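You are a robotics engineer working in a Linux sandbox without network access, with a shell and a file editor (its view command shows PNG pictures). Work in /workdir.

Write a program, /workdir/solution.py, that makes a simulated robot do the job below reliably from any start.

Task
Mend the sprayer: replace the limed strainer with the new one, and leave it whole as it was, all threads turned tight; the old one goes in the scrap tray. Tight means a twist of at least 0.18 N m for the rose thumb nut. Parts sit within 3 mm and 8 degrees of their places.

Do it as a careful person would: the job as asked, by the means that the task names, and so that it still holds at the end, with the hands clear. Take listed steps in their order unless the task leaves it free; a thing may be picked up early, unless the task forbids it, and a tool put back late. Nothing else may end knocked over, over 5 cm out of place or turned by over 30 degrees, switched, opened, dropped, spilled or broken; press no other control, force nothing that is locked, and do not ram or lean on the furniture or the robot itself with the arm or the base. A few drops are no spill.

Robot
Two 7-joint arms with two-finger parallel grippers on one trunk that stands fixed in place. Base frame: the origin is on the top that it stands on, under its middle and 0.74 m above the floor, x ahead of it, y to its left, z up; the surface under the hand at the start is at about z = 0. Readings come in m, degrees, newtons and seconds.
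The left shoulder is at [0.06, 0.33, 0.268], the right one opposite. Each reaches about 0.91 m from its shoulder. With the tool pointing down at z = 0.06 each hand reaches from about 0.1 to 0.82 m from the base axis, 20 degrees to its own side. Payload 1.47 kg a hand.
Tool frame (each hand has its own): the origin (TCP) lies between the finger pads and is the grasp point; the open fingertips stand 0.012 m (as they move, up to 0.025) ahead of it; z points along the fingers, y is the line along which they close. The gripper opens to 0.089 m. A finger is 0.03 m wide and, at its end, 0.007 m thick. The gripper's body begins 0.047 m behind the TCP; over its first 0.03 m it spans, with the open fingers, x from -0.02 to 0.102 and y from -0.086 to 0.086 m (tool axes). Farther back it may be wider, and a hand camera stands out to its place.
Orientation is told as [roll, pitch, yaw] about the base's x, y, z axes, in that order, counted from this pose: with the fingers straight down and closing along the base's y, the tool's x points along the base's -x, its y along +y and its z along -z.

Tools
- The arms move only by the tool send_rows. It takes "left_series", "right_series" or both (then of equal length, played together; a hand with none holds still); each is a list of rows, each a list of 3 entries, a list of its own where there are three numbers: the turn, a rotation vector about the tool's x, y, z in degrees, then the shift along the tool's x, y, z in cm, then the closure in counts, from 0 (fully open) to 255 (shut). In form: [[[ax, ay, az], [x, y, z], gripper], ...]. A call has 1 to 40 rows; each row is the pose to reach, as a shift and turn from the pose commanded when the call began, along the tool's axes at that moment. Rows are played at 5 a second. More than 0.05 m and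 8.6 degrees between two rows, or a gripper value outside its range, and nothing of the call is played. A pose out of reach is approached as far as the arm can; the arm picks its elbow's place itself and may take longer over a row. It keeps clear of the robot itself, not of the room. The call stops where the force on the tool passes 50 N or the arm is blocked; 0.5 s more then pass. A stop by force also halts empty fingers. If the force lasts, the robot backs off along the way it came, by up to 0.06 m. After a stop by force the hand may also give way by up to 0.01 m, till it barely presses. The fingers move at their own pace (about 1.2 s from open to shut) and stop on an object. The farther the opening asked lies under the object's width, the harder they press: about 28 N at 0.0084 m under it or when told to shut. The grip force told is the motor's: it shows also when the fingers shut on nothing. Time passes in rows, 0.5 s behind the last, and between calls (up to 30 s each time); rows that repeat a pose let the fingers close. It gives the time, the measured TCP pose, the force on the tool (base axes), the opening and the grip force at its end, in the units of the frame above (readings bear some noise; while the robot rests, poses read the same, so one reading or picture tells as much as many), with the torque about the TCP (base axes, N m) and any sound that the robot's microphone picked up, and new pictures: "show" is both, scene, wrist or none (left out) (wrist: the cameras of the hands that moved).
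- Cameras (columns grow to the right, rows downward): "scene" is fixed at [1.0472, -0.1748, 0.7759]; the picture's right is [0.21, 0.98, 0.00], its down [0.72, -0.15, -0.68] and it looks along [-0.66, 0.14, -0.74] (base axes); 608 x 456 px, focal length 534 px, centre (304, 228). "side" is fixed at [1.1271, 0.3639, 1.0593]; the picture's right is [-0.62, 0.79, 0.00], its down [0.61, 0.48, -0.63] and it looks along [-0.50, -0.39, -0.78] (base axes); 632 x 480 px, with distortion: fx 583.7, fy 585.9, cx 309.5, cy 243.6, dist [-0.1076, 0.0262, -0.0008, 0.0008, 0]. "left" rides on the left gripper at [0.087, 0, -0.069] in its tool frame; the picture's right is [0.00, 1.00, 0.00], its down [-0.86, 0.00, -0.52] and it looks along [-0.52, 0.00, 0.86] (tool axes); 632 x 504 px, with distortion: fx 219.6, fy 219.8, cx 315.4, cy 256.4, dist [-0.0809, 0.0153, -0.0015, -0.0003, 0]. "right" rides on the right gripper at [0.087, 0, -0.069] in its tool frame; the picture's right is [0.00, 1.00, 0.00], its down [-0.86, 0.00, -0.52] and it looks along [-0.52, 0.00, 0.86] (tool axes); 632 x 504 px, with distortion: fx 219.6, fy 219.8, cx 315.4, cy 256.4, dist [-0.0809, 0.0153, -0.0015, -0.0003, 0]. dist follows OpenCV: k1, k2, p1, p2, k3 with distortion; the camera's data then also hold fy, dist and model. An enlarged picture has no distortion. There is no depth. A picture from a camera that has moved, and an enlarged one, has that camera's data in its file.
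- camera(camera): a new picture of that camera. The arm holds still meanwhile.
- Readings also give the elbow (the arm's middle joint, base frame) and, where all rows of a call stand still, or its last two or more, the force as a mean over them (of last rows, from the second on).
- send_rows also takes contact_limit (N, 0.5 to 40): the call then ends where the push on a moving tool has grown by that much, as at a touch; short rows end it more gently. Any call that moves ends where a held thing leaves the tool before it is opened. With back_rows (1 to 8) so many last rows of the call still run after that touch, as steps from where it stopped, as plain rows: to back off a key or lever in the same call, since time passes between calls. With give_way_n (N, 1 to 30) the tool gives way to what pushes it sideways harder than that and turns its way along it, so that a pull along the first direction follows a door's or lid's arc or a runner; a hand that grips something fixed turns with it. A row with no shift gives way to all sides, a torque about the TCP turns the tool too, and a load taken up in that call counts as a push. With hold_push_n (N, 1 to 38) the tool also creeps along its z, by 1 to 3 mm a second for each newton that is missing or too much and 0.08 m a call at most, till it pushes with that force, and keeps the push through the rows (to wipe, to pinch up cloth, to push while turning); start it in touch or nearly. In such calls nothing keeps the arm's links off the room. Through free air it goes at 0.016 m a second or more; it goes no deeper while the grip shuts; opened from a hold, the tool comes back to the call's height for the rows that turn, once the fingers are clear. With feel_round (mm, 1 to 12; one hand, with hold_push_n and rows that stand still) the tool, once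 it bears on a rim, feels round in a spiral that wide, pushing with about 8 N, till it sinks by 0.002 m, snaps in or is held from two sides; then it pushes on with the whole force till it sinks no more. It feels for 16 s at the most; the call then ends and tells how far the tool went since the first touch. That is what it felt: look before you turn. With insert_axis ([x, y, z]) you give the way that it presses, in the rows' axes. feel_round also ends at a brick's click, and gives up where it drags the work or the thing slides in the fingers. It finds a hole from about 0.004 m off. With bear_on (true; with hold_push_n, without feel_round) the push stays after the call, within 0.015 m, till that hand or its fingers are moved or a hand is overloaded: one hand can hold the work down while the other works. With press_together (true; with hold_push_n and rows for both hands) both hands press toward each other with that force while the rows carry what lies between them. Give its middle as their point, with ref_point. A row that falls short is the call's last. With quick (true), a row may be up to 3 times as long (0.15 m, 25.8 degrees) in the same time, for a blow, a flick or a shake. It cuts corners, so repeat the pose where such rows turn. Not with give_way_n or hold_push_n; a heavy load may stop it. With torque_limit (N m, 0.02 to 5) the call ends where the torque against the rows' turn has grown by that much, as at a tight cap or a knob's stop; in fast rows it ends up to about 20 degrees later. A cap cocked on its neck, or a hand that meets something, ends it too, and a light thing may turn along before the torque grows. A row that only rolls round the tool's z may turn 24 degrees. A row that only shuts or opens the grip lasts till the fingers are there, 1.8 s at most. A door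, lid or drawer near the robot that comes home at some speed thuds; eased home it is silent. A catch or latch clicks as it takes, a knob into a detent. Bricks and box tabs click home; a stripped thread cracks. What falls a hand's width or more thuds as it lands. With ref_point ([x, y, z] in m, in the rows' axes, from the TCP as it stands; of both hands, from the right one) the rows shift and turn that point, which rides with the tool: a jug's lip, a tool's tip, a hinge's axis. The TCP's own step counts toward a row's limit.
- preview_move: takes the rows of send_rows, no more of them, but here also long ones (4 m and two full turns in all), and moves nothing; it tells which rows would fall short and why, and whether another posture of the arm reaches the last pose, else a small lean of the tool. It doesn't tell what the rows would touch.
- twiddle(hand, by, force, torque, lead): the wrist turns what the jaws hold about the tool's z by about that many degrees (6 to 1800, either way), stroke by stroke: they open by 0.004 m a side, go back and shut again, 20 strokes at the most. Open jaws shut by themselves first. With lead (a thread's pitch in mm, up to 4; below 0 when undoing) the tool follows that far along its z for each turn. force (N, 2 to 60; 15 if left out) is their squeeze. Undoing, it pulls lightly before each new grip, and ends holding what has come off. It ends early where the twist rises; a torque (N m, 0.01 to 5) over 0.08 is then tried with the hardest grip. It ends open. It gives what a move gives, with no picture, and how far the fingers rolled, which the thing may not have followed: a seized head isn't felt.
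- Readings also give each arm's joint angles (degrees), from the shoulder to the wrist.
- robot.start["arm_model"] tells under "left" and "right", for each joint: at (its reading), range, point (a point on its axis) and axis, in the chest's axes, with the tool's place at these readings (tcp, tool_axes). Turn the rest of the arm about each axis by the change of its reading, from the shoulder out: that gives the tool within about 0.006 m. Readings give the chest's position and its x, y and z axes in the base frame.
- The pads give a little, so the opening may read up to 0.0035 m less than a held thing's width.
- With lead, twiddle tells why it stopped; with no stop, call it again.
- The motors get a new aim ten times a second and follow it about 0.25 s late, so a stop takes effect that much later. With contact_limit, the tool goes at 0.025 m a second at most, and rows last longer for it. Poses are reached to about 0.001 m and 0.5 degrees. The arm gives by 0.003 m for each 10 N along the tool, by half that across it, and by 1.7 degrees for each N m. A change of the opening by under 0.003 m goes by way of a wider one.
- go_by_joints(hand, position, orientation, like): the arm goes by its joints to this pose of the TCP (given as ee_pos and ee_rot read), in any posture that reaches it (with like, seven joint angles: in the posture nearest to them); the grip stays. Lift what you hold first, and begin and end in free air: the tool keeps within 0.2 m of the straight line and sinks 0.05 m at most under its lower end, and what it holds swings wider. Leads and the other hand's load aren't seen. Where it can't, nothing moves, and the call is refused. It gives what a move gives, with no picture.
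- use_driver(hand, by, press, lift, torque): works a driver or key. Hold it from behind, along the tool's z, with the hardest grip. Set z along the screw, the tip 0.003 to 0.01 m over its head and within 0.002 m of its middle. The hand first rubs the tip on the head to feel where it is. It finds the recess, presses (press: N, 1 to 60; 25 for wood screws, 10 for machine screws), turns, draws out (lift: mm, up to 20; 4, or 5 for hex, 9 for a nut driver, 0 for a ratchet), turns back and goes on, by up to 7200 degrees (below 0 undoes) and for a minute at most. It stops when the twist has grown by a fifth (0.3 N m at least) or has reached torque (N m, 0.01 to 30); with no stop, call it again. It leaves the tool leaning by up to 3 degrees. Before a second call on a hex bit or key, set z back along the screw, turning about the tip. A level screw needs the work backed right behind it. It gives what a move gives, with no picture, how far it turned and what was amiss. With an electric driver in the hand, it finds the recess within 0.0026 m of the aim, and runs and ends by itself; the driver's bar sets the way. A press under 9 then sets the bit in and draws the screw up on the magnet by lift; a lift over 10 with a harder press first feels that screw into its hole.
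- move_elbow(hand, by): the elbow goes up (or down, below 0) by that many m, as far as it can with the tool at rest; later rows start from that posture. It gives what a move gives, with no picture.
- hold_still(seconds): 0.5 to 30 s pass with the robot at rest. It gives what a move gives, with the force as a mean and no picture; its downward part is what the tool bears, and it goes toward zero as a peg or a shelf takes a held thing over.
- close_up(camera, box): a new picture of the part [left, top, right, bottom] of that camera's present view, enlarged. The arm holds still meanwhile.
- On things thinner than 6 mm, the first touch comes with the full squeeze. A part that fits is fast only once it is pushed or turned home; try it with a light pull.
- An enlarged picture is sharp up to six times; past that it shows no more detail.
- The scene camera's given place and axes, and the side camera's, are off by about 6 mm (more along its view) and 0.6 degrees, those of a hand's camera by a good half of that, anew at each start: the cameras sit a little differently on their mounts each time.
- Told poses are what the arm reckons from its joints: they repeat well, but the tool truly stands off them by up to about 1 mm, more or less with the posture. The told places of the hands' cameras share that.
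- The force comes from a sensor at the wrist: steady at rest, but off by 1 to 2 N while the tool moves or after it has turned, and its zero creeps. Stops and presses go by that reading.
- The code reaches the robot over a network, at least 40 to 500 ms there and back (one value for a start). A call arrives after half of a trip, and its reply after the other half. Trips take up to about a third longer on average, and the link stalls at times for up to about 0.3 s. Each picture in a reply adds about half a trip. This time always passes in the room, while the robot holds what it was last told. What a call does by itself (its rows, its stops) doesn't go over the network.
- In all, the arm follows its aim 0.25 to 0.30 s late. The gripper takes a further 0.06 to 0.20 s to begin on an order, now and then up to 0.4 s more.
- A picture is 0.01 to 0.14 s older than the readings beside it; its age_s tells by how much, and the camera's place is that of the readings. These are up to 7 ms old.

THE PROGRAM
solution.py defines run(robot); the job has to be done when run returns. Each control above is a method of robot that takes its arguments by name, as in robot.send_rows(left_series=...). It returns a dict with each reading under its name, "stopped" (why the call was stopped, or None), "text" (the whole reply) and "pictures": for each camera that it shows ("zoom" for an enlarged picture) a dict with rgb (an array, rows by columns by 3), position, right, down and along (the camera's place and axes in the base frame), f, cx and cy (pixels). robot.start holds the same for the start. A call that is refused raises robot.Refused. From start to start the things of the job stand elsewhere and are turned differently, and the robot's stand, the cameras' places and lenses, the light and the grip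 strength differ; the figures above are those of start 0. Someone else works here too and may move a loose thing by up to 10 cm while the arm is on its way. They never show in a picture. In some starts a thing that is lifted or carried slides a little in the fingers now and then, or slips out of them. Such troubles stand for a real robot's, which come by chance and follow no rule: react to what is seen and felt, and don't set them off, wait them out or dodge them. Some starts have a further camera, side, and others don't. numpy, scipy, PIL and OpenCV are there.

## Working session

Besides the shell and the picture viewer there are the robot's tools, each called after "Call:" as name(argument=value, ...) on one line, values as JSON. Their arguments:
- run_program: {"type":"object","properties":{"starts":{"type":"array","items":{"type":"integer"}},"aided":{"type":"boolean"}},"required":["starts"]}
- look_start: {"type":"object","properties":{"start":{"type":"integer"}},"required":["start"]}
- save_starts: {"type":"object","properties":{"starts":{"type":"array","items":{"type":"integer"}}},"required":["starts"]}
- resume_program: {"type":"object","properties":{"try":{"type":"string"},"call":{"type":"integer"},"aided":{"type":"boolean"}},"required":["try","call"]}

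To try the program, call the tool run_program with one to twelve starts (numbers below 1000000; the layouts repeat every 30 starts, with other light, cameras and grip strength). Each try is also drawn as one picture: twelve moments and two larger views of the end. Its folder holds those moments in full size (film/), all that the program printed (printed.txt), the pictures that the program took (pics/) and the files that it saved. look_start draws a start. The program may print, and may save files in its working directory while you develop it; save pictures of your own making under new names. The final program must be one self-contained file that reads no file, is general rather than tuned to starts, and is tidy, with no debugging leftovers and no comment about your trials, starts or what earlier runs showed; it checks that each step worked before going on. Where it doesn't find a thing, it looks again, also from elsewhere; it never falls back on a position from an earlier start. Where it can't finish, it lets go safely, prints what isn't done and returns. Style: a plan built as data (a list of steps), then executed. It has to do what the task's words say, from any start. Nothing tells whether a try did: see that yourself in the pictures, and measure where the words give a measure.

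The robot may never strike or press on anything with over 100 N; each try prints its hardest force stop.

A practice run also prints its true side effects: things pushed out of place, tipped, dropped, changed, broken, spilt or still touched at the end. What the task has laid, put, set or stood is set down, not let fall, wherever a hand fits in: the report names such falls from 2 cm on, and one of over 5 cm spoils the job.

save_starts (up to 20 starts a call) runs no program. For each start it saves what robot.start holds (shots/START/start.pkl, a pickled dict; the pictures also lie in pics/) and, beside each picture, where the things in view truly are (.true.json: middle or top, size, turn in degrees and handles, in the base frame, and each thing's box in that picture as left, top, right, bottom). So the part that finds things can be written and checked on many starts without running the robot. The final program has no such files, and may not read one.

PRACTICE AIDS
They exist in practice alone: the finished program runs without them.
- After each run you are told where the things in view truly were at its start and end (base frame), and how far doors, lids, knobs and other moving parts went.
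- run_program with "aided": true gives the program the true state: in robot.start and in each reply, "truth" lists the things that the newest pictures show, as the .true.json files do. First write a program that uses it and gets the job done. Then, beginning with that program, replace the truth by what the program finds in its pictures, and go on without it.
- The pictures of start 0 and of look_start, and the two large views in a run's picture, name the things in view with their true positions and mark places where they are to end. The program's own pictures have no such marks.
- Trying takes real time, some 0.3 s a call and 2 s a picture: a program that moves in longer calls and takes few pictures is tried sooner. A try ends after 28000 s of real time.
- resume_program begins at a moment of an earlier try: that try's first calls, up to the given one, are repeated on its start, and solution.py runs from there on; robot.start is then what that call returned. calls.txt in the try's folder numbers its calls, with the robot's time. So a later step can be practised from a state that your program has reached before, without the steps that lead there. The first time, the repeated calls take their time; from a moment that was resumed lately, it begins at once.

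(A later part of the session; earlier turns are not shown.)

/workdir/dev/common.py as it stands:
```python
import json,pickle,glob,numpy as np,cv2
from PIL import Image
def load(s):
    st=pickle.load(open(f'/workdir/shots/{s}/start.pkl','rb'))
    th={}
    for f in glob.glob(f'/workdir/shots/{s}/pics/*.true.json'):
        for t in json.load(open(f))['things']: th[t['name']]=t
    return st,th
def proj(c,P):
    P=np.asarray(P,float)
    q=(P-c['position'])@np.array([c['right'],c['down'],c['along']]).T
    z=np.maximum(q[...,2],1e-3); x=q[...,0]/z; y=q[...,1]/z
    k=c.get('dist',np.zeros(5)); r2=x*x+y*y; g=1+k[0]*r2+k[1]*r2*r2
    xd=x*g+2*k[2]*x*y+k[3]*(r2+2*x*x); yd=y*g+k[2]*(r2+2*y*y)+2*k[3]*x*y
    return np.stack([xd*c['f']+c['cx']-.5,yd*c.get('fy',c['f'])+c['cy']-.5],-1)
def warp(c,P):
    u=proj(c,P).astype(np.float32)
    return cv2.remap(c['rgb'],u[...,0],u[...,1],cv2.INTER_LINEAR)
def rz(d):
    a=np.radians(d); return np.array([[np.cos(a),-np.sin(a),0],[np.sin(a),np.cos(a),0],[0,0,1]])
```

```bash
cd /workdir && sed -n 1,380p src/e_job.py
```

```text
# -------------------------------------------------------------------- the job

TILTS = (0, 15, -15, 30, -30, 42, -38, 52, 60)
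FIRM, LIGHT = 0.0095, 0.0045     # how far the opening asked lies under a part's width
HOVER = 0.05


def lean_of(axis):
    """The tilt at which the tool holds upright a part whose axis, in the tool's frame, is this."""
    return float(np.degrees(np.arctan2(axis[0], -axis[2])))


def resting_tilts(part, axis):
    """The tilts at which such a part can be set down, each with the quarter turns that it then lacks."""
    found = []
    for quarters in (0, 2, 1, -1) if part.two_way else (0, 1, -1, 2):
        tilt = wrap(lean_of(axis) + 90 * quarters)
        if min(TILTS) - 12 <= tilt <= max(TILTS) + 12:
            found.append((float(np.clip(tilt, min(TILTS), max(TILTS))), abs(quarters) % (2 if part.two_way else 4)))
    return found


def grasp_pose(part, centre, yaw, tilt, floor):
    """The tool's pose that has the pads on a part's wall and their low corner off the floor."""
    axes, slope = tool_axes(yaw, tilt), np.radians(max(abs(tilt), 0.01))
    side = -1 if tilt < 0 else 1
    depth = min(part.bite - part.waist + 0.004 * np.sin(slope), max(centre[2] - floor - 0.003, 0.001))
    behind = depth * np.tan(slope)
    ahead = min(depth / np.tan(slope), PAD_WIDTH / np.cos(slope) - behind)
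    offset = (0.5 + 0.25 * np.sin(slope)) * (ahead + behind) - behind
    corner = centre - depth * UP - side * offset * heading(yaw)
    return Tool(corner - axes @ [-side * PAD_WIDTH / 2, 0, fingertip(2 * part.radius)], axes)


def opening_for(part):
    return 2 * part.radius + 0.018


class Job:
    """The skills of which the plan is made. Each checks its result or raises Setback."""

    def __init__(self, robot):
        self.bench = Bench()
        self.arms = {side: Arm(robot, side, self.bench) for side in SHOULDERS}
        self.arm = self.arms["right"]
        self.eyes = Eyes(robot, self.arms)
        self.overviews = self.eyes.first_views()
        self.rolls = (-ROLL_LIMIT, ROLL_LIMIT)      # how far the hand can roll over the stud
        self.setbacks = 0                           # in the present step

    def ranking(self, costs):
        """The possible choices, the cheapest first. Setbacks shuffle them, so that others get a try."""
        order = np.argsort(costs + np.random.default_rng(self.setbacks).uniform(0, 0.3 * self.setbacks, len(costs)))
        return order[np.isfinite(costs[order])]

    # looking

    def close_up(self, point, reach):
        return self.eyes.zoom(self.arm.side, point, reach)

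    def look_round(self):
        """New pictures from the working hand and from the fixed cameras."""
        fixed = [camera for camera in self.eyes.first if camera not in self.arms]
        return [self.eyes.look(camera) for camera in [self.arm.side] + fixed]

    def fresh_views(self, near):
        """New pictures, first from where the hand is and then from above other places."""
        yield self.look_round()
        self.park_other_arm()
        distance = float(np.clip(flat_distance(near, self.arm.shoulder), 0.25, 0.6))
        bearing = self.arm.bearing(near)
        stances = [(distance, bearing, roll) for roll in (120, 0, -120)]
        stances += [(0.4, float(np.clip(bearing + aside, -55, 55)), roll) for aside in (-30, 30) for roll in (-90, 90)]
        for distance, bearing, roll in stances:
            if self.arm.travel(self.arm.tool_at((distance, bearing, 0.33, 0, 0, roll))):
                yield self.look_round()

    def seated(self, part):
        """Where a part's centre is when it rests on the stud."""
        return self.bench.stud + (part.seat + part.foot) * UP

    def look_for(self, part, camera, near, reach):
        """Fits a loose part in a new enlarged picture, on each surface that the line of sight meets."""
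        view = self.eyes.zoom(camera, near, part.radius + reach + 0.007)
        heights = [0.0] + [block.top for block in self.bench.stack()]
        floors = {self.bench.floor(view.onto_height(near, z + part.radius), 0.015 * (z > 0)) for z in heights}
        if max(floors) < OLD.seat:
            floors = {self.bench.floor(view.onto_height(near, part.radius))}
        return max((fit_resting(view, part, near, reach, floor) for floor in floors), key=lambda fit: fit.merit)

    def spot_part(self, views, part):
        bench, fits = self.bench, []
        others = [pose.centre for other, pose in bench.loose.items() if other is not part]
        others += [self.seated(other) for other in bench.on_stud]
        candidates = sightings(views, part.colour, part.radius, part.radius, bench.leaflet)
        for point, wide in ((point, wide) for point, seen_by in candidates for wide in seen_by[:2]):
            fit = self.look_for(part, wide.camera, point, part.radius + 0.012)
            if fit.good and all(np.linalg.norm(fit.pose.centre - other) > 0.02 for other in others):
                fits.append(fit)
                if fit.edge > 0.36:
                    break
        if fits:
            bench.loose[part] = max(fits, key=lambda fit: fit.merit).pose
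        return bool(fits)

    def spot_sprayer(self, views):
        for point, seen_by in sightings(views, ROSE.colour, ROSE.radius, ROSE.seat + ROSE.foot):
            for wide in sorted(seen_by[:3], key=lambda view: np.linalg.norm(view.origin - point)):
                fit = fit_upright(self.eyes.zoom(wide.camera, point, 0.08), ROSE, point, 0.05)
                if fit.good:
                    self.bench.stud = at_height(fit.pose.centre, 0)
                    return True
        return False

    def spot_leaflet(self, views):
        place, agreement = find_leaflet(views, self.bench.stud)
        if agreement > 0.2:
            self.bench.leaflet = place
        return agreement > 0.2

    def spot_tray(self, views):
        bench = self.bench
        candidates = sightings(views, "red", TRAY_HALF[1], 0.02, bench.leaflet)
        if bench.tray is not None:
            candidates.append((at_height(bench.tray, 0.02), views[:1]))
        fits = [fit_tray(view, point) for point, seen_by in candidates for view in seen_by]
        place, agreement = max(fits, key=lambda fit: fit[1], default=(None, 0))
        if agreement > 0.5:
            bench.tray = place
        return agreement > 0.5

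    def search(self, name, spot, near, views=None):
        """Looks for a thing, in the pictures at hand first, till spot finds it."""
        if not (views and spot(views)) and not any(spot(fresh) for fresh in self.fresh_views(near)):
            raise Setback(f"the {name} is nowhere to be seen")

    def note_moves(self):
        """Looks whether the loose things still are where they were last seen."""
        views = self.look_round()
        self.spot_tray(views)
        for part, pose in list(self.bench.loose.items()):
            blobs = sightings(views, part.colour, part.radius, pose.centre[2], self.bench.leaflet)
            if part is not OLD and all(flat_distance(point, pose.centre) > 0.03 for point, _ in blobs):
                self.spot_part(views, part)

    # getting ready

    def park_other_arm(self):
        for arm in self.arms.values():
            if arm is not self.arm:
                arm.park()

    def free_rolls(self, arm):
        """The longest run of roll angles at which a hand can hold the nut."""
        rolls = spread(ROLL_LIMIT, 15)
        tools = [grasp_pose(NUT, self.bench.stud + (ROSE_TOP + NUT.foot) * UP,
                            arm.bearing(self.bench.stud) + roll, 0, ROSE_TOP) for roll in rolls]
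        costs = arm.strain(tools, opening_for(NUT), fingers=False)
        runs = np.split(np.arange(len(rolls)), np.flatnonzero(np.isinf(costs)))
        best = max((run[np.isfinite(costs[run])] for run in runs), key=len)
        return rolls[best], costs[best]

    def choose_arm(self):
        """Takes the arm that works most easily at the stud and at the things found so far."""
        def cost(arm):
            rolls, costs = self.free_rolls(arm)
            if len(rolls) < 7:
                return 100 + flat_distance(self.bench.stud, arm.shoulder)
            total = 3 * costs.mean() - len(rolls) / 5 + 3 * abs(flat_distance(self.bench.stud, arm.shoulder) - 0.35)
            for pose in self.bench.loose.values():
                total += min([6] + [option[0] for option in self.grasps(arm, NEW, pose)])
            if self.bench.tray is not None:
                total += min(self.tray_tilt(arm)[1], 10)
            return total
        self.arm = min(self.arms.values(), key=cost)

    def survey(self):
        """Finds the sprayer, the leaflet, the tray and the new strainer, and picks the hand."""
        views = self.overviews
        self.search("sprayer", self.spot_sprayer, np.array([0.35, 0, 0]), self.views_if_unmoved())
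        self.arm = min(self.arms.values(), key=lambda arm: flat_distance(self.bench.stud, arm.shoulder))
        self.search("leaflet", self.spot_leaflet, self.bench.stud, views)
        self.search("scrap tray", self.spot_tray, self.bench.stud, views)
        self.search(NEW.name, lambda fresh: self.spot_part(fresh, NEW), self.bench.stud, self.views_if_unmoved())
        self.choose_arm()
        self.park_other_arm()

    def views_if_unmoved(self):
        """The first pictures, as long as the hands still are where they were taken."""
        return self.overviews if all(arm.reading is arm.robot.start for arm in self.arms.values()) else None

    def gauge(self):
        """Looks at the nut from all round, which tells both its place and the hand camera's."""
        arm, bench = self.arm, self.bench
        rolls, _ = self.free_rolls(arm)
        if len(rolls) < 5:
            raise Setback("the hand has no room to turn over the sprayer")
        self.rolls = (rolls[0], rolls[-1])
        self.eyes.mounts[arm.side] = np.zeros(6)
        rose, views, tops, wide = self.seated(ROSE), [], [], []
        order = np.linspace(*self.rolls, 4)[::-1 if arm.present_stance[5] > 0 else 1]
        for roll, height in zip(order, (0.215, 0.165, 0.215, 0.165)):
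            tool = Tool(bench.stud + height * UP, tool_axes(arm.bearing(bench.stud) + roll))
            if not arm.travel(tool, opening=FULL_OPENING):
                continue
            view = self.close_up(rose + 0.01 * UP, 0.048)
            sight = unit(rose - view.origin)
            fit = fit_part(view, ROSE, guesses_round(rose, UP, 0.03), [*LEVEL, 3 * sight])
            nut = fit_upright(view, NUT, fit.pose.centre + (ROSE.waist + NUT.foot) * UP, 0.003)
            if fit.good and nut.good:
                views.append(view)
                tops.append(nut.pose.centre)
            if height > 0.2:
                wide.append(self.eyes.shoot(arm.side))
        if len(views) < 3:
            raise Setback("the thumb nut is not seen clearly from above")
        mount, nut, misfit = solve_mount(views, tops, ROSE_TOP + NUT.foot)
        bench.stud = at_height(nut, 0)
        if misfit > 0.0008:
            raise Setback("the views of the thumb nut disagree")
        self.eyes.mounts[arm.side] = mount
        wide = [self.eyes.view(arm.side, picture) for picture in wide]
        self.overviews = self.overviews + wide
        bench.handle, darkness = find_handle(wide + self.overviews, bench.stud)
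        if darkness < 0.8:
            raise Setback("the sprayer's handle is not seen")

    # taking

    def grasps(self, arm, part, pose, floor=None, wanted_tilt=0):
        """The ways in which a hand can take a part, as (cost, yaw, tilt, tool), the best first."""
        on_stud = floor is not None
        floor = floor if on_stud else self.bench.floor(pose.centre, part.radius + 0.025)
        if abs(pose.axis[2]) > 0.98:
            yaws = arm.bearing(pose.centre) + spread(ROLL_LIMIT, 15)
        else:
            yaws = np.degrees(np.arctan2(pose.axis[1], pose.axis[0])) + np.array([0, 180])
        choices = list(product(yaws, TILTS))
        tools = [grasp_pose(part, pose.centre, yaw, tilt, floor) for yaw, tilt in choices]
        stages = ((0, 2 * part.radius), (0, opening_for(part)), (HOVER, opening_for(part)))
        costs = np.max([arm.strain([tool.backed_off(back) for tool in tools], opening, part, fingers=not on_stud)
                        for back, opening in stages], 0)
        costs += [abs(tilt - wanted_tilt) / 30 + 0.7 * (tilt != wanted_tilt)
                  + 5 * resting_tilts(part, tool.axes.T @ pose.axis)[0][1] for (_, tilt), tool in zip(choices, tools)]
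        return [(costs[k], *choices[k], tools[k]) for k in self.ranking(costs)[:16]]

    def hover_for(self, part, options, distance=HOVER):
        """Brings the open hand before the best grasp that it can get to; gives its yaw and tilt."""
        for _, yaw, tilt, tool in options:
            if self.arm.travel(tool.backed_off(distance), then=tool, opening=opening_for(part)):
                return yaw, tilt
        raise Setback(f"the hand cannot get at the {part.name}")

    def close_on(self, part, pose, tool):
        """From its place before a part, the hand goes in and grips it."""
        arm = self.arm
        distance = np.dot(tool.position - arm.aim.position, tool.axes[:, 2])
        arm.glide(tool.backed_off(distance))
        blocked = arm.feel(tool.position - arm.aim.position, 4, 0.022)
        if not blocked or np.linalg.norm(arm.tool.position - tool.position) < 0.003:
            arm.set_opening(2 * part.radius - FIRM)
        if not arm.grips(part):
            arm.set_opening(opening_for(part))
            arm.glide(tool.backed_off(distance))
            raise Setback(f"the fingers did not get hold of the {part.name}")
        self.note_load(part, pose)

    def note_load(self, part, pose):
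        tool = self.arm.tool
        self.arm.load = Load(part, Pose(tool.inward(pose.centre) * [1, 0, 1], unit(tool.axes.T @ pose.axis * [1, 0, 1])))

    def pick_up(self, part):
        """Takes a loose part from the bench, looking for it anew if it is not where it was."""
        bench = self.bench
        for _ in range(5):
            if part not in bench.loose:
                self.search(part.name, lambda views: self.spot_part(views, part), self.arm.aim.position)
            before = bench.loose[part]
            yaw, tilt = self.hover_for(part, self.grasps(self.arm, part, before))
            fit = self.look_for(part, self.arm.side, before.centre, 0.022)
            del bench.loose[part]
            if not fit.good:
                continue
            pose = fit.pose
            if part.two_way and np.dot(pose.axis, before.axis) < -0.5:
                pose = Pose(pose.centre, -pose.axis)
            if np.linalg.norm(pose.centre - before.centre) < 0.01 and angle_between(pose.axis, before.axis) < 15:
                yaw += swing(before.axis, pose.axis)[2]
                tool = grasp_pose(part, pose.centre, yaw, tilt, bench.floor(pose.centre, part.radius + 0.025))
                if np.isfinite(self.arm.strain([tool], opening_for(part))[0]):
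                    self.close_on(part, pose, tool)
                    return
            bench.loose[part] = pose
        raise Setback(f"the {part.name} is not seen clearly")

    def is_on_stud(self, part):
        """Looks from above whether a part rests on the stud."""
        centre = self.seated(part)
        if flat_distance(self.arm.aim.position, centre) > 0.03 or self.arm.aim.position[2] > 0.2:
            self.hover_for(part, self.grasps(self.arm, part, Pose(centre, UP), part.seat), 0.06)
        view = self.close_up(centre + 0.008 * UP, part.radius + 0.018)
        fit = fit_upright(view, part, centre, 0.006)
        there = fit.good and flat_distance(fit.pose.centre, centre) < 0.0028
        if there and part is ROSE:
            tip = fit_upright(view, STUD, self.bench.stud + (STUD_TOP - STUD.waist) * UP, 0.002)
            if tip.good and flat_distance(tip.pose.centre, self.bench.stud) < 0.0015:
                self.bench.stud = at_height((tip.pose.centre + self.bench.stud) / 2, 0)
        return there

    def grip_on_stud(self, part, tilt):
        """Grips the rose or a strainer where it rests on the stud."""
        pose = Pose(self.seated(part), UP)
        yaw, tilt = self.hover_for(part, self.grasps(self.arm, part, pose, part.seat, tilt), 0.06)
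        fit = fit_upright(self.close_up(pose.centre, part.radius + 0.018), part, pose.centre, 0.004)
        if not fit.good:
            raise Setback(f"the {part.name} is not seen on the stud")
        self.close_on(part, fit.pose, grasp_pose(part, fit.pose.centre, yaw, tilt, part.seat))

    def lift_clear(self):
        """Raises the held part off its place, and over the stud's tip if it is near that."""
        arm, part = self.arm, self.arm.load.part
        near_stud = flat_distance(self.load_pose().centre, self.bench.stud) < 0.035
        clear = STUD_TOP + 0.022 if near_stud else 0.03
        for _ in range(3):
            if self.load_height() > clear - 0.006:
                break
            if arm.feel((clear - self.load_height()) * UP, 10, 0.025):
                arm.release(opening_for(part))
                raise Setback(f"the {part.name} does not lift freely")
            self.inspect_load()
        if part in self.bench.on_stud:
            self.bench.on_stud.remove(part)

    def take(self, part, tilt=0):
        """Gets a part into the fingers from wherever it is."""
        if not self.arm.load:
            if part not in self.bench.on_stud:
                self.pick_up(part)
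            elif part is NUT:
                self.undo_nut()
            else:
                self.grip_on_stud(part, tilt)
        self.lift_clear()

    # holding

    def load_pose(self):
        tool, pose = self.arm.tool, self.arm.load.pose
        return Pose(tool.outward(pose.centre), tool.axes @ pose.axis)

    def load_height(self):
        return self.load_pose().centre[2] - self.arm.load.part.foot

    def inspect_load(self):
        """Measures how the part sits in the fingers. Tells whether it could be made out."""
        part = self.arm.load.part
        view, tool = self.close_up(self.load_pose().centre, part.radius + 0.018), self.arm.tool
        fit = fit_held(view, part, self.load_pose(), tool.axes)
        if fit.good:
            self.arm.load = Load(part, Pose(tool.inward(fit.pose.centre), tool.axes.T @ fit.pose.axis))
        return fit.good

    # setting down

    def free_spots(self, part):
        """Bare places on the bench near the sprayer, as (cost, point), the handiest first."""
        bench = self.bench
        points = bench.stud + grid(spread(0.24, 0.02), spread(0.24, 0.02), [0.0])
        room = np.min([bench.distance(points + 0.01 * UP)] + [floor.beside(points) + 0.02 for floor in bench.floors()], 0)
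        disc = np.concatenate([(part.radius + 0.02) * share * heading(np.arange(0, 360, 20)) for share in (0.3, 0.65, 1)])
        bare = np.zeros(len(points), bool)
        for view in self.overviews:
            pixels = view.project(points[:, None] + disc)
            _, saturation, value = (sample(layer, pixels) for layer in view.hsv)
            bare |= ((saturation.max(1) < 0.25) & (value.min(1) > np.maximum(0.7 * value.max(1), 0.15))
                     & ~behind_leaflet(bench.leaflet, view.origin, points))
        away = np.linalg.norm(points - bench.stud, axis=1)
        out = np.linalg.norm((points - self.arm.shoulder)[:, :2], axis=1)
```

```bash
cd /workdir && sed -n 381,730p src/e_job.py; cat build.sh; cat dev/dbg.py; cat dev/ed.py; cat lg
```

```text
        costs = (4 * away + 25 * np.maximum(part.radius + 0.075 - room, 0)
                 + 12 * np.maximum(np.abs(out - 0.44) - 0.17, 0))
        usable = np.flatnonzero(bare & (room > part.radius + 0.03) & (away < 0.25) & (out > 0.23) & (out < 0.68))
        return [(costs[k], points[k]) for k in usable[np.argsort(costs[usable])[:25]]]

    def tray_spots(self):
        offsets = grid(spread(0.036, 0.018), spread(0.02, 0.02), [TRAY_FLOOR])
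        return list(zip(8 * np.linalg.norm(offsets[:, :2], axis=1), placed(self.bench.tray, offsets)))

    def placings(self, arm, load, spots, tilt):
        """Poses in which a held part just touches down, as (cost, tool), the best first."""
        part, pose = load
        below = load.lowest(tool_axes(0.0, tilt))
        tools, costs = [], []
        for (cost, spot), roll in product(spots, spread(ROLL_LIMIT, 22.5)):
            axes = tool_axes(arm.bearing(spot) + roll, tilt)
            tools.append(Tool(spot + below * UP - axes @ pose.centre, axes))
            costs.append(cost + abs(tilt * np.sin(np.radians(roll))) / 100)
        if not tools:
            return []
        costs += np.max([arm.strain(poses, opening_for(part))
                         for poses in (tools, [tool.shifted(HOVER * UP) for tool in tools])], 0)
        return [(costs[k], tools[k]) for k in self.ranking(costs)[:60:3]]

    def tray_tilt(self, arm):
        """The tilt at which a hand best sets a strainer into the tray, and its cost."""
        def cost(tilt):
            centre = OLD.foot * UP
            tool = grasp_pose(OLD, centre, 0.0, tilt, 0.0)
            load = Load(OLD, Pose(tool.inward(centre), tool.axes.T @ UP))
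            options = self.placings(arm, load, self.tray_spots(), tilt)
            return options[0][0] + abs(tilt) / 30 if options else np.inf

        best = (0, np.inf)
        for tilt in TILTS:
            if abs(tilt) / 30 < best[1]:
                best = min(best, (tilt, cost(tilt)), key=lambda option: option[1])
        return best

    def carry_over(self, spots):
        """Carries the held part to just over one of these spots, as near to upright as can be."""
        arm = self.arm
        for tilt in [tilt for tilt, _ in resting_tilts(arm.load.part, arm.load.pose.axis)] + list(TILTS):
            for _, tool in self.placings(arm, arm.load, spots, tilt):
                if arm.travel(tool.shifted(0.045 * UP), then=tool.shifted(-0.004 * UP)):
                    return
        raise Setback(f"there is no place within reach for the {arm.load.part.name}")

    def set_down(self):
        """Lowers the held part till it stands, lets go and draws back."""
        arm, part = self.arm, self.arm.load.part
        self.inspect_load()
        hover, centre = arm.aim, self.load_pose().centre
        gap = centre[2] - arm.load.lowest(hover.axes) - self.bench.floor(centre)
        touched = arm.feel((0.012 - gap) * UP, 3, 0.025) or arm.feel(-0.02 * UP, 3, 0.01)
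        self.inspect_load()
        pose = self.load_pose()
        if not touched or pose.centre[2] - arm.load.lowest(hover.axes) > self.bench.floor(centre) + 0.008:
            arm.glide(hover)
            raise Setback(f"the {part.name} did not come down on its place")
        arm.release(opening_for(part))
        self.bench.loose[part] = pose
        arm.glide(arm.aim.shifted(HOVER * unit(UP - arm.aim.axes[:, 2])))

    def put_on_bench(self):
        """Sets the held part on a bare place."""
        self.note_moves()
        self.carry_over(self.free_spots(self.arm.load.part))
        self.set_down()

    def confirm_resting(self, part):
        """Looks whether a part lies where it was set down."""
        near = self.bench.loose.pop(part).centre
        fit = self.look_for(part, self.arm.side, near, 0.018)
        if fit.good:
            self.bench.loose[part] = fit.pose
        else:
            self.search(part.name, lambda views: self.spot_part(views, part), near)

    def lay_aside(self, part):
        self.take(part)
        self.put_on_bench()
        self.confirm_resting(part)

    def tray_has_moved(self):
        """Looks at the tray again. Tells whether it is elsewhere than was thought."""
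        before = self.bench.tray
        self.search("scrap tray", self.spot_tray, at_height(before, 0), [self.eyes.look(self.arm.side)])
        return flat_distance(before, self.bench.tray) > 0.008 or abs(wrap(2 * (before.yaw - self.bench.tray.yaw))) > 16

    def scrap(self, part):
        bench = self.bench
        if self.setbacks > 1 and part in bench.loose and bench.in_tray(bench.loose[part].centre):
            return
        self.take(part, self.tray_tilt(self.arm)[0])
        for _ in range(4):
            self.carry_over(self.tray_spots())
            if not self.tray_has_moved():
                break
        self.set_down()
        self.confirm_resting(part)
        self.tray_has_moved()
        if not bench.in_tray(bench.loose[part].centre):
            raise Setback(f"the {part.name} lies outside the tray")

    # putting together

    def take_upright(self, part):
        """Gets a part square into the fingers, setting it down and taking it anew as needed."""
        for _ in range(6):
            self.take(part)
            if self.sits_square():
                return
            self.put_on_bench()
        raise Setback(f"the {part.name} will not sit square in the fingers")

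    def sits_square(self):
        part, pose = self.arm.load
        bite = fingertip(2 * part.radius) - pose.centre[2] + part.waist
        return abs(lean_of(pose.axis)) < 10 and abs(pose.centre[0]) < 0.009 and 0.005 < bite < part.height - 0.001

    def over_stud(self, axes):
        """The pose near these axes that holds the part upright just over the stud's tip."""
        part, pose = self.arm.load
        axes = rotation(swing(axes @ pose.axis, UP)) @ axes
        return Tool(self.bench.stud + (STUD_TOP + 0.02 + part.foot) * UP - axes @ pose.centre, axes)

    def carry_to_stud(self):
        arm, part = self.arm, self.arm.load.part
        tools = [self.over_stud(tool_axes(arm.bearing(self.bench.stud) + roll))
                 for roll in np.arange(self.rolls[0], self.rolls[1] + 1, 15)]
        homes = [tool.shifted((part.seat - STUD_TOP - 0.02) * UP) for tool in tools]
        costs = arm.strain(homes, opening_for(part), fingers=False)
        if not any(arm.travel(tools[k], then=homes[k]) for k in self.ranking(costs)[:10]):
            raise Setback(f"the {part.name} cannot be brought over the stud")

    def slide_on(self):
        """Lowers the held part over the stud, feeling for the hole if it meets the tip."""
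        arm, part = self.arm, self.arm.load.part
        arm.glide(self.over_stud(arm.aim.axes).shifted(-0.008 * UP))
        for attempt in range(3):
            if attempt:
                arm.play([arm.aim] * 2, hold_push_n=8, feel_round=3, insert_axis=(arm.aim.axes.T @ -UP).tolist())
            arm.feel((part.seat - 0.004 - self.load_height()) * UP, 4, 0.012)
            fit = fit_upright(self.close_up(self.seated(part), part.radius + 0.018), part, self.seated(part), 0.004)
            if fit.good and flat_distance(fit.pose.centre, self.bench.stud) < 0.0028:
                return True
        return False

    def mount(self, part):
        """Puts a part on the stud."""
        arm = self.arm
        self.take_upright(part)
        self.carry_to_stud()
        if not (self.inspect_load() and self.sits_square()):
            self.put_on_bench()
            raise Setback(f"the {part.name} shifted in the fingers")
        if not self.slide_on():
            self.lift_clear()
            raise Setback(f"the {part.name} did not go down over the stud")
        arm.release(opening_for(part))
        self.bench.on_stud.append(part)
        arm.glide(arm.aim.shifted((0.168 - arm.aim.position[2]) * UP))
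        if not self.is_on_stud(part):
            self.bench.on_stud.remove(part)
            raise Setback(f"the {part.name} is not seen in its place")

    # turning the nut

    def nut_height(self):
        """The height of the nut's underside on the stud, as the hand's camera sees it."""
        heights = np.arange(ROSE_TOP - 0.002, STUD_TOP + 0.002, 0.001)
        guesses = np.array([[*self.bench.stud[:2], height + NUT.foot, *UP] for height in heights])
        fit = fit_part(self.close_up(self.seated(NUT), 0.03), NUT, guesses, [UP, self.arm.tool.axes[:, 1]])
        if not fit.good:
            raise Setback("the thumb nut is not seen on the stud")
        return fit.pose.centre[2] - NUT.foot

    def straddle_nut(self):
        """Brings the open fingers down on both sides of the nut; gives its height."""
        arm, stud = self.arm, self.bench.stud
        yaw = arm.bearing(stud) + np.clip(arm.present_stance[5], *self.rolls)
        if not arm.travel(Tool(stud + 0.165 * UP, tool_axes(yaw)), opening=opening_for(NUT)):
            raise Setback("the hand cannot get over the thumb nut")
        height = self.nut_height()
        tool = grasp_pose(NUT, stud + (height + NUT.foot) * UP, yaw, 0, ROSE_TOP)
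        if arm.feel(tool.position - arm.aim.position, 4, 0.022):
            arm.glide(tool.backed_off(0.03))
            raise Setback("the fingers met something beside the thumb nut")
        return height

    def leave_nut(self):
        """Lets go of the nut and rises over it; gives its height."""
        self.arm.release(opening_for(NUT))
        self.arm.glide(Tool(self.bench.stud + 0.165 * UP, self.arm.aim.axes))
        return self.nut_height()

    def swing_back(self, roll):
        """Lets go of the nut and rolls the hand to where the next stroke begins."""
        self.arm.load = None
        self.arm.roll(roll - self.arm.present_stance[5], 2 * NUT.radius + 0.011)

    def stroke(self, angle, squeeze, pull=0.0, **limits):
        """Grips the nut and turns it, following its thread. Tells whether a limit ended that."""
        ended = self.arm.roll(angle, 2 * NUT.radius - squeeze, PITCH * angle / 360 + pull, **limits)
        if not self.arm.grips(NUT):
            raise Setback("the fingers lost the thumb nut")
        return ended

    def undo_nut(self):
        """Turns the nut off, stroke by stroke, till a light pull takes it along."""
        arm, (low, high) = self.arm, self.rolls
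        height = self.straddle_nut()
        for count in range(int(11 * 360 / (high - low))):
            self.swing_back(low)
            if count == 0:
                self.stroke(45, 2 * NUT.radius, step=5)
            self.stroke(high - arm.present_stance[5], FIRM)
            height = min(height + PITCH * (high - low) / 360, NUT.seat + 0.001)
            self.note_load(NUT, Pose(self.bench.stud + (height + NUT.foot) * UP, UP))
            rest = arm.aim
            if not arm.feel(0.005 * UP, 5, 0.006):
                return
            arm.play([rest])
        self.swing_back(high)
        raise Setback("the thumb nut does not come off")

    def run_nut_down(self):
        """Turns the nut on with a light grip till it meets the rose."""
        low, high = self.rolls
        for _ in range(3):
            before = self.straddle_nut()
            for count in range(int((before - ROSE_TOP) / PITCH * 360 / (high - low)) + 3):
                self.swing_back(high)
                resisted = self.stroke(low - high, LIGHT, -0.0008 * (count == 0), torque_limit=0.1)
                if resisted:
                    break
            height = self.leave_nut()
            if resisted and height < ROSE_TOP + 0.0012:
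                return
            if height > before - 0.0005:
                break
        self.straddle_nut()
        self.swing_back(low)
        self.stroke(high - low, FIRM)
        self.leave_nut()
        raise Setback("the thumb nut does not run down its thread")

    def tighten_nut(self):
        """Turns the nut tight with a hard grip, in small measured steps."""
        arm, (low, high) = self.arm, self.rolls
        self.straddle_nut()
        self.swing_back(high)
        arm.settle()
        rest, twists = arm.twist, [0.0, 0.0]
        while np.mean(twists[-2:]) < TIGHT_AIM and arm.present_stance[5] > low and len(twists) < 30:
            self.stroke(-3 if twists[-1] > 0.05 else -6, 2 * NUT.radius)
            twists.append(arm.twist - rest)
        reached = np.convolve(twists, [0.5, 0.5]).max()
        if self.leave_nut() > ROSE_TOP + 0.0012:
            raise Setback("the thumb nut is not down on the rose")
        if reached < TIGHT + 0.03:
            raise Setback(f"the twist reached only {reached:.2f} N m")
        print(f"The thumb nut is down on the rose, turned to {reached:.2f} N m.")

    # ending

    def withdraw(self):
        """Lifts the empty hand clear of the work."""
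        stance = self.arm.present_stance
        stance[:5] = np.clip(stance[0], 0.25, 0.55), stance[1], 0.33, 0, 0
        if not self.arm.travel(self.arm.tool_at(stance)):
            self.arm.glide(self.arm.aim.shifted(0.04 * UP))

    def after_slip(self):
        """Opens the emptied fingers and sees whether the part came to rest on the stud."""
        arm, part = self.arm, self.arm.load.part
        near_stud = flat_distance(self.load_pose().centre, self.bench.stud) < 0.05
        arm.release(opening_for(part))
        if part in self.bench.on_stud:
            self.bench.on_stud.remove(part)
        arm.glide(arm.aim.shifted(np.clip(0.168 - arm.aim.position[2], 0, 0.07) * UP))
        if near_stud and self.is_on_stud(part):
            self.bench.on_stud.append(part)

    def let_go(self):
        """Sets down whatever is held, where it is if no better place can be reached."""
        if self.arm.load:
            try:
                self.put_on_bench()
            except Setback:
                if self.arm.load and self.arm.grips(self.arm.load.part):
                    self.arm.feel(-self.arm.aim.position[2] * UP, 3, 0.012)
        self.arm.release(min(self.arm.width + 0.015, FULL_OPENING))


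# ------------------------------------------------------------------- the plan

class Step(NamedTuple):
    what: str
    skill: Callable
    arguments: tuple = ()


PLAN = [
    Step("find the things on the bench", Job.survey),
    Step("measure the sprayer", Job.gauge),
    Step("undo the thumb nut and lay it aside", Job.lay_aside, (NUT,)),
    Step("lift the rose off and lay it aside", Job.lay_aside, (ROSE,)),
    Step("put the limed strainer in the scrap tray", Job.scrap, (OLD,)),
    Step("put the new strainer on the stud", Job.mount, (NEW,)),
    Step("put the rose back", Job.mount, (ROSE,)),
    Step("put the thumb nut back", Job.mount, (NUT,)),
    Step("run the thumb nut down its thread", Job.run_nut_down),
    Step("turn the thumb nut tight", Job.tighten_nut),
    Step("take the hand clear", Job.withdraw),
]
ATTEMPTS = 5


def carry_out(step, job, troubles):
    """Tries a step till it works. Tells whether it did."""
    slipped = False
    for job.setbacks in range(ATTEMPTS):
        try:
            if slipped and job.arm.load:
                job.after_slip()
            step.skill(job, *step.arguments)
            return True
        except troubles as trouble:
            print(f"Setback while trying to {step.what}: {trouble}.")
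            slipped = isinstance(trouble, Slipped)
    return False


def run(robot):
    job, troubles = Job(robot), (Setback, robot.Refused)
    for index, step in enumerate(PLAN):
        if not carry_out(step, job, troubles):
            for ending in (Step("let go", Job.let_go), PLAN[-1]):
                carry_out(ending, job, troubles)
            print("Not done: " + "; ".join(rest.what for rest in PLAN[index:-1] or PLAN[-1:]) + ".")
            return
        print(f"Done: {step.what}.")
#!/bin/bash
cd /workdir; cat src/[a-e]_*.py "$@" > solution.py; python3 -c "import ast;ast.parse(open('/workdir/solution.py').read())"; wc -l solution.py


# ---- development wrapper (not part of the final program)
import time as _time, pickle as _pickle, functools as _ft, re as _re, os as _os
np.set_printoptions(precision=4, suppress=True, linewidth=200)
_S={'n':0,'truth':{},'t':0,'pic':None}
def _log(*a):
    with open('log.txt','a') as f: print(f"[{_S['n']} {_S['t']}]",*a,file=f)
def _short(l):
    l=_re.sub(r'stopped in row (\d+) \(\w+ hand\): the force on the tool changed by as much as was asked.*',r'STOP\1',l)
    return _re.sub(r'stopped in row (\d+) \(\w+ hand\): the torque grew by the amount asked.*',r'TORQ\1',l)
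class _Proxy:
    def __init__(s,r): s._r=r; s.start=r.start; s.Refused=r.Refused; s.h='right'
    def __getattr__(s,name):
        f=getattr(s._r,name)
        def call(**kw):
            try: rep=f(**kw)
            except Exception as e:
                _log('REFUSED',name,e); raise
            _S['n']+=1; _S['t']=rep.get('time',_S['t'])
            if name in('send_rows','hold_still','go_by_joints','move_elbow'):
                if name=='send_rows': s.h='left' if 'left_series' in kw else 'right'
                h=s.h
                extra=[_short(l) for l in rep['text'].split('\n') if not l.startswith(('left_','right_','left joints allow','right joints allow','chest','time'))]
                _log(' ',h[0],len(kw[h+'_series']) if name=='send_rows' else name[:4],*[f'{k[:7]}={v}' for k,v in kw.items() if 'series' not in k and k not in('insert_axis','seconds')],rep[h+'_ee_pos'],rep[h+'_ee_rot'],'F',rep[h+'_force'],'Mz',rep[h+'_moment'][2],'w',rep[h+'_width'],rep[h+'_finger_force'],'q',[round(q) for q in rep[h+'_joint angles']],*extra)
            elif name=='preview_move' and 'every row' not in rep['text']: _log('  preview',rep['text'][-200:])
            elif name in('camera','close_up') and _re.search('thud|sound|click|crack',rep['text']): _log('  pic text',rep['text'])
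            if rep.get('truth'):
                tr={t['name']:(t['centre'],t.get('tilt'),t.get('yaw')) for t in rep['truth'] if 'centre' in t}
                ch={k:v for k,v in tr.items() if _S['truth'].get(k)!=v}
                if ch: _log('     TRUTH',ch)
                _S['truth'].update(tr)
            return {k:v for k,v in rep.items() if k!='truth'}
        return call
def _fmt(x):
    if isinstance(x,Part): return x.name
    if isinstance(x,Fit): return f"Fit({x.pose.centre} {x.pose.axis.round(2)} e={x.edge:.2f} c={x.colour:.2f})"
    if isinstance(x,View): return x.camera
    if isinstance(x,(bool,np.bool_,float,int,str,type(None))): return str(round(x,4) if isinstance(x,float) else x)
    if isinstance(x,np.ndarray) and x.size<8: return str(x)
    if isinstance(x,tuple) and not isinstance(x,Tool): return '('+' '.join(_fmt(v) for v in x)+')'
    return ''
_vinit=View.__init__
def _vi(self,camera,picture,gains,mount):
    _vinit(self,camera,picture,gains,mount); self._src=(camera,picture,gains,np.array(mount))
View.__init__=_vi
def _plain(v):
    if isinstance(v,View):
        c,p,g,m=v._src; return ('view',c,dict(p,rgb=cv2.imencode('.png',p['rgb'])[1]),g,m)
    if isinstance(v,Part): return ('part',v.name)
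    if isinstance(v,Pose): return ('pose',*v)
    return v
_depth=[0]
def _wrap(f,name):
    @_ft.wraps(f)
    def g(*a,**k):
        top=name in _FITS and not _depth[0]
        if name in _FITS: _depth[0]+=1
        t=_time.process_time()
        try: r=f(*a,**k)
        finally:
            if name in _FITS: _depth[0]-=1
        if top:
            with open('cases.pkl','ab') as fh: _pickle.dump(dict(n=_S['n'],f=name,args=[_plain(v) for v in a],truth=dict(_S['truth'])),fh)
        if top or name not in _FITS:
            _log(name,*[_fmt(v) for v in a if isinstance(v,(Part,View))],'->',_fmt(r),(_fmt(a[0].arm.load.pose) if name=='inspect_load' else _fmt(a[0].bench.stud) if name in('gauge','is_on_stud') else a[0].arm.side if name=='choose_arm' else ''),f'{_time.process_time()-t:.1f}s')
        return r
    return g
_FITS=('fit_part','fit_upright','fit_resting','fit_held','refine')
for _n in _FITS+('find_leaflet','fit_tray','find_handle','solve_mount'): globals()[_n]=_wrap(globals()[_n],_n)
for _n in ('choose_arm','hover_for','inspect_load','is_on_stud','slide_on','nut_height','tray_tilt','tray_has_moved'):
    if hasattr(Job,_n): setattr(Job,_n,_wrap(getattr(Job,_n),_n))
_print=print
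def print(*a,**k):
    if 'file' not in k: _log('###',*a)
    if 'file' in k or not str(a[0]).startswith('Done'): _print(*a,**k)
_carry=carry_out
def carry_out(step,job,troubles):
    r=_carry(step,job,troubles)
    with open('state.txt','a') as f:
        b=job.bench; L=lambda v:None if v is None else np.asarray(v).tolist()
        _print(repr(dict(n=_S['n'],what=step.what,side=job.arm.side,stud=L(b.stud),handle=b.handle,leaflet=L(b.leaflet),tray=L(b.tray),on=[p.name for p in b.on_stud],loose={p.name:L(v) for p,v in b.loose.items()},mount=L(job.eyes.mounts[job.arm.side]),rolls=L(job.rolls),opening=job.arm.opening,gains={k:L(v) for k,v in job.eyes.gains.items()})),file=f)
    return r
_run=run
def run(robot):
    t=_time.process_time()
    _run(_Proxy(robot))
    print('cpu',round(_time.process_time()-t))
H,V,B,A,J=[f'/workdir/src/{n}.py' for n in ('a_head','b_vision','c_bench','d_arm','e_job')]
def sub(f,a,b,n=1):
    s=open(f).read(); assert s.count(a)>=1,(f,a); assert n==0 or s.count(a)==n,(s.count(a),a); open(f,'w').write(s.replace(a,b))
def cut(f,a,z,b):
    """replace from a up to (not including) z"""
    s=open(f).read(); i=s.index(a); j=s.index(z,i+1) if z else len(s); open(f,'w').write(s[:i]+b+s[j:])
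#!/bin/bash
# lg run from to : compact log by call number
awk -v a=${2:-0} -v b=${3:-99999} '{n=substr($1,2)+0; if(n>=a&&n<=b)print}' /workdir/runs/$1/log.txt | sed -e "${Q:+b}" -e 's/ q \[[^]]*\]//' | sed -e 's/, / /g' -e "s/'//g" -e 's/  */ /g' -e 's/\b0\.\([0-9]\)/.\1/g' | cut -c1-${W:-200}
```

```bash
cd /workdir && cat dev/cases.py dev/t_cases.py dev/t_coarse.py; ls runs shots; nproc
```

```text
import sys,pickle,glob
exec(''.join(open(f'/workdir/src/{n}.py').read() for n in ('a_head','b_vision','c_bench','d_arm','e_job')))
np.set_printoptions(precision=4,suppress=True,linewidth=200)
PARTS={p.name:p for p in (OLD,NEW,ROSE,NUT,STUD)}
TN={'limed strainer':'limed strainer','new strainer':'new strainer','rose':'spray rose','thumb nut':'rose thumb nut'}
def cases(run):
    with open(f'/workdir/runs/{run}/cases.pkl','rb') as f:
        while True:
            try: yield pickle.load(f)
            except EOFError: return
def thaw(v):
    if isinstance(v,tuple) and v and isinstance(v[0],str):
        if v[0]=='view': return View(v[1],dict(v[2],rgb=cv2.imdecode(v[2]['rgb'],1)),v[3],v[4])
        if v[0]=='part': return PARTS[v[1]]
        if v[0]=='pose': return Pose(*v[1:])
    return v
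def draw(view,part=None,pose=None,label=''):
    im=np.ascontiguousarray(np.clip(view.image*255,0,255).astype(np.uint8))
    if pose is not None:
        sight=view.origin-pose.centre; rise=sight@pose.axis; near=unit(sight-rise*pose.axis)
        F=np.stack([near,np.cross(pose.axis,near),pose.axis])
        for p in view.project(pose.centre+outline(part,rise>0)[0]@F): cv2.circle(im,tuple(int(round(v)) for v in p),2,(255,0,255),-1)
    cv2.putText(im,label,(5,22),0,0.75,(255,255,0),2)
    return im
def sheet(ims,cols=4,w=380,out='/workdir/pics/m.png'):
    h=int(w*0.8); rows=-(-len(ims)//cols); S=np.zeros((rows*h,cols*w,3),np.uint8)
    for k,im in enumerate(ims):
        s=min(w/im.shape[1],h/im.shape[0]); r=cv2.resize(im,(int(im.shape[1]*s),int(im.shape[0]*s)),interpolation=cv2.INTER_AREA)
        S[k//cols*h:k//cols*h+r.shape[0],k%cols*w:k%cols*w+r.shape[1]]=r
    cv2.imwrite(out,S[...,::-1])
if __name__=='__main__':
    ims=[]
    for spec in sys.argv[1:]:
        run,ns=spec.split(':'); ns=[int(n) for n in ns.split(',')]
        for c in cases(run):
            if c['n'] in ns:
                a=[thaw(v) for v in c['args']]
                try: fit=globals()[c['f']](*a)
                except Exception as e: print('ERR',e); ims.append(draw(a[0],label=str(c['n']))); continue
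                print(run,c['n'],c['f'],a[1].name,fit,c['truth'].get(TN.get(a[1].name)))
                ims.append(draw(a[0],a[1],fit.pose,f"{c['n']} e{fit.edge:.2f} c{fit.colour:.2f}"))
    sheet(ims)
import sys,time; runs=sys.argv[1:]; sys.argv=['x']
__name__='m'
exec(open('dev/cases.py').read())
import collections
st=collections.defaultdict(list)
for run in runs:
  for c in cases(run):
    a=[thaw(v) for v in c['args']]; part=a[1]
    if part is STUD or not np.any(c['args'][0][4]): continue
    t=time.time(); fit=globals()[c['f']](*a); t=time.time()-t
    tr=c['truth'].get(TN[part.name])
    mid=fit.pose.centre-(part.height/2-part.waist)*fit.pose.axis
    err=np.linalg.norm(mid-tr[0])*1000; terr=abs(angle_between(fit.pose.axis,UP)-tr[1])
    st[c['f'],part.name].append((fit.edge,fit.colour,err,t))
    if err>1.8 or terr>4 or not fit.good: print(run,c['n'],c['f'],part.name,'e%.2f c%.2f err %.1f tilt %.0f'%(fit.edge,fit.colour,err,terr),mid,tr)
for k,v in st.items():
    v=np.array(v); print(k,len(v),'edge',v[:,0].min().round(2),v[:,0].mean().round(2),'col',v[:,1].min().round(2),'err',v[:,2].mean().round(1),v[:,2].max().round(1),'t',v[:,3].max().round(1))
import sys,time; sys.path.insert(0,'dev')
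from common import load
exec(open('src/a_head.py').read()+open('src/b_vision.py').read())
np.set_printoptions(precision=3,suppress=True)
for s in map(int,sys.argv[1:]):
    st,th=load(s); t=time.time()
    V=[View(n,p,white_balance(p['rgb']),np.zeros(6)) for n,p in st['pictures'].items() if s%2==0 or n!='side']
    R=np.array(th['spray rose']['centre'])
    sr=sightings(V,'blue',0.025,0.09)
    ax=sr[0][0]
    h,hv=find_handle(V,ax); t1=time.time()
    L,lv=find_leaflet(V,ax); t2=time.time()
    T=th.get('leaflet'); le=None
    if T: le=(np.round((placed(L,[[0,0.0965,0]])[0]-T['centre'])[:2]*1000),round(wrap(L.yaw-T['yaw'])))
    sn=sightings(V,'green',0.012,0.014,L)
    stt=sightings(V,'red',0.05,0.02,L)
    tp,tv=fit_tray(stt[0][1],stt[0][0]); G=th['gun scrap']
    print(s,'rose',[round(flat_distance(p,R)*1000) for p,_ in sr],'handle',round(wrap(h-th['spray rose']['yaw']-90)),round(hv,2),'leaf',le,round(lv,2),'new',[round(flat_distance(p,th['new strainer']['centre'])*1000) for p,_ in sn],'tray',round(flat_distance(tp,G['top'])*1000),round(wrap(2*(tp.yaw-G['yaw']))/2),round(tv,2),'t',round(t2-t1,1),round(time.time()-t,1))
runs:
002_start0
003_start0
004_start0
005_start0
006_start0
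007_start0
008_start1
008_start16
008_start2
008_start3
008_start4
008_start6
009_start0

shots:
0
1
10
11
12
13
14
15
16
17
18
19
2
3
4
5
6
7
8
9
2
```

```bash
cd /workdir && sed -i 's/outline(part,rise>0)\[0\]@F/outline(part,rise>0)[0][0]@F/' dev/cases.py && python3 dev/cases.py 008_start1:116,122 008_start16:116 008_start3:116 2>&1 | cut -c1-400
```

```text
008_start1 116 fit_resting new strainer Fit(pose=Pose(centre=array([ 0.8422, -0.0009,  0.0168]), axis=array([-0.0573, -0.0036,  0.9984])), edge=0.478515779657233, colour=0.9615384615384616) ([0.843, -0.002, 0.011], 0, -98.0)
008_start1 122 fit_held new strainer Fit(pose=Pose(centre=array([ 0.8422, -0.002 ,  0.0452]), axis=array([ 0.0265, -0.0175,  0.9995])), edge=0.48201270865131685, colour=0.9615384615384616) ([0.843, -0.002, 0.042], 0, -98.0)
008_start16 116 fit_resting limed strainer Fit(pose=Pose(centre=array([ 0.8484, -0.1245,  0.0243]), axis=array([0.206 , 0.0904, 0.9744])), edge=0.4174650489645366, colour=0.9615384615384616) ([0.849, -0.123, 0.015], 0, 119.0)
```

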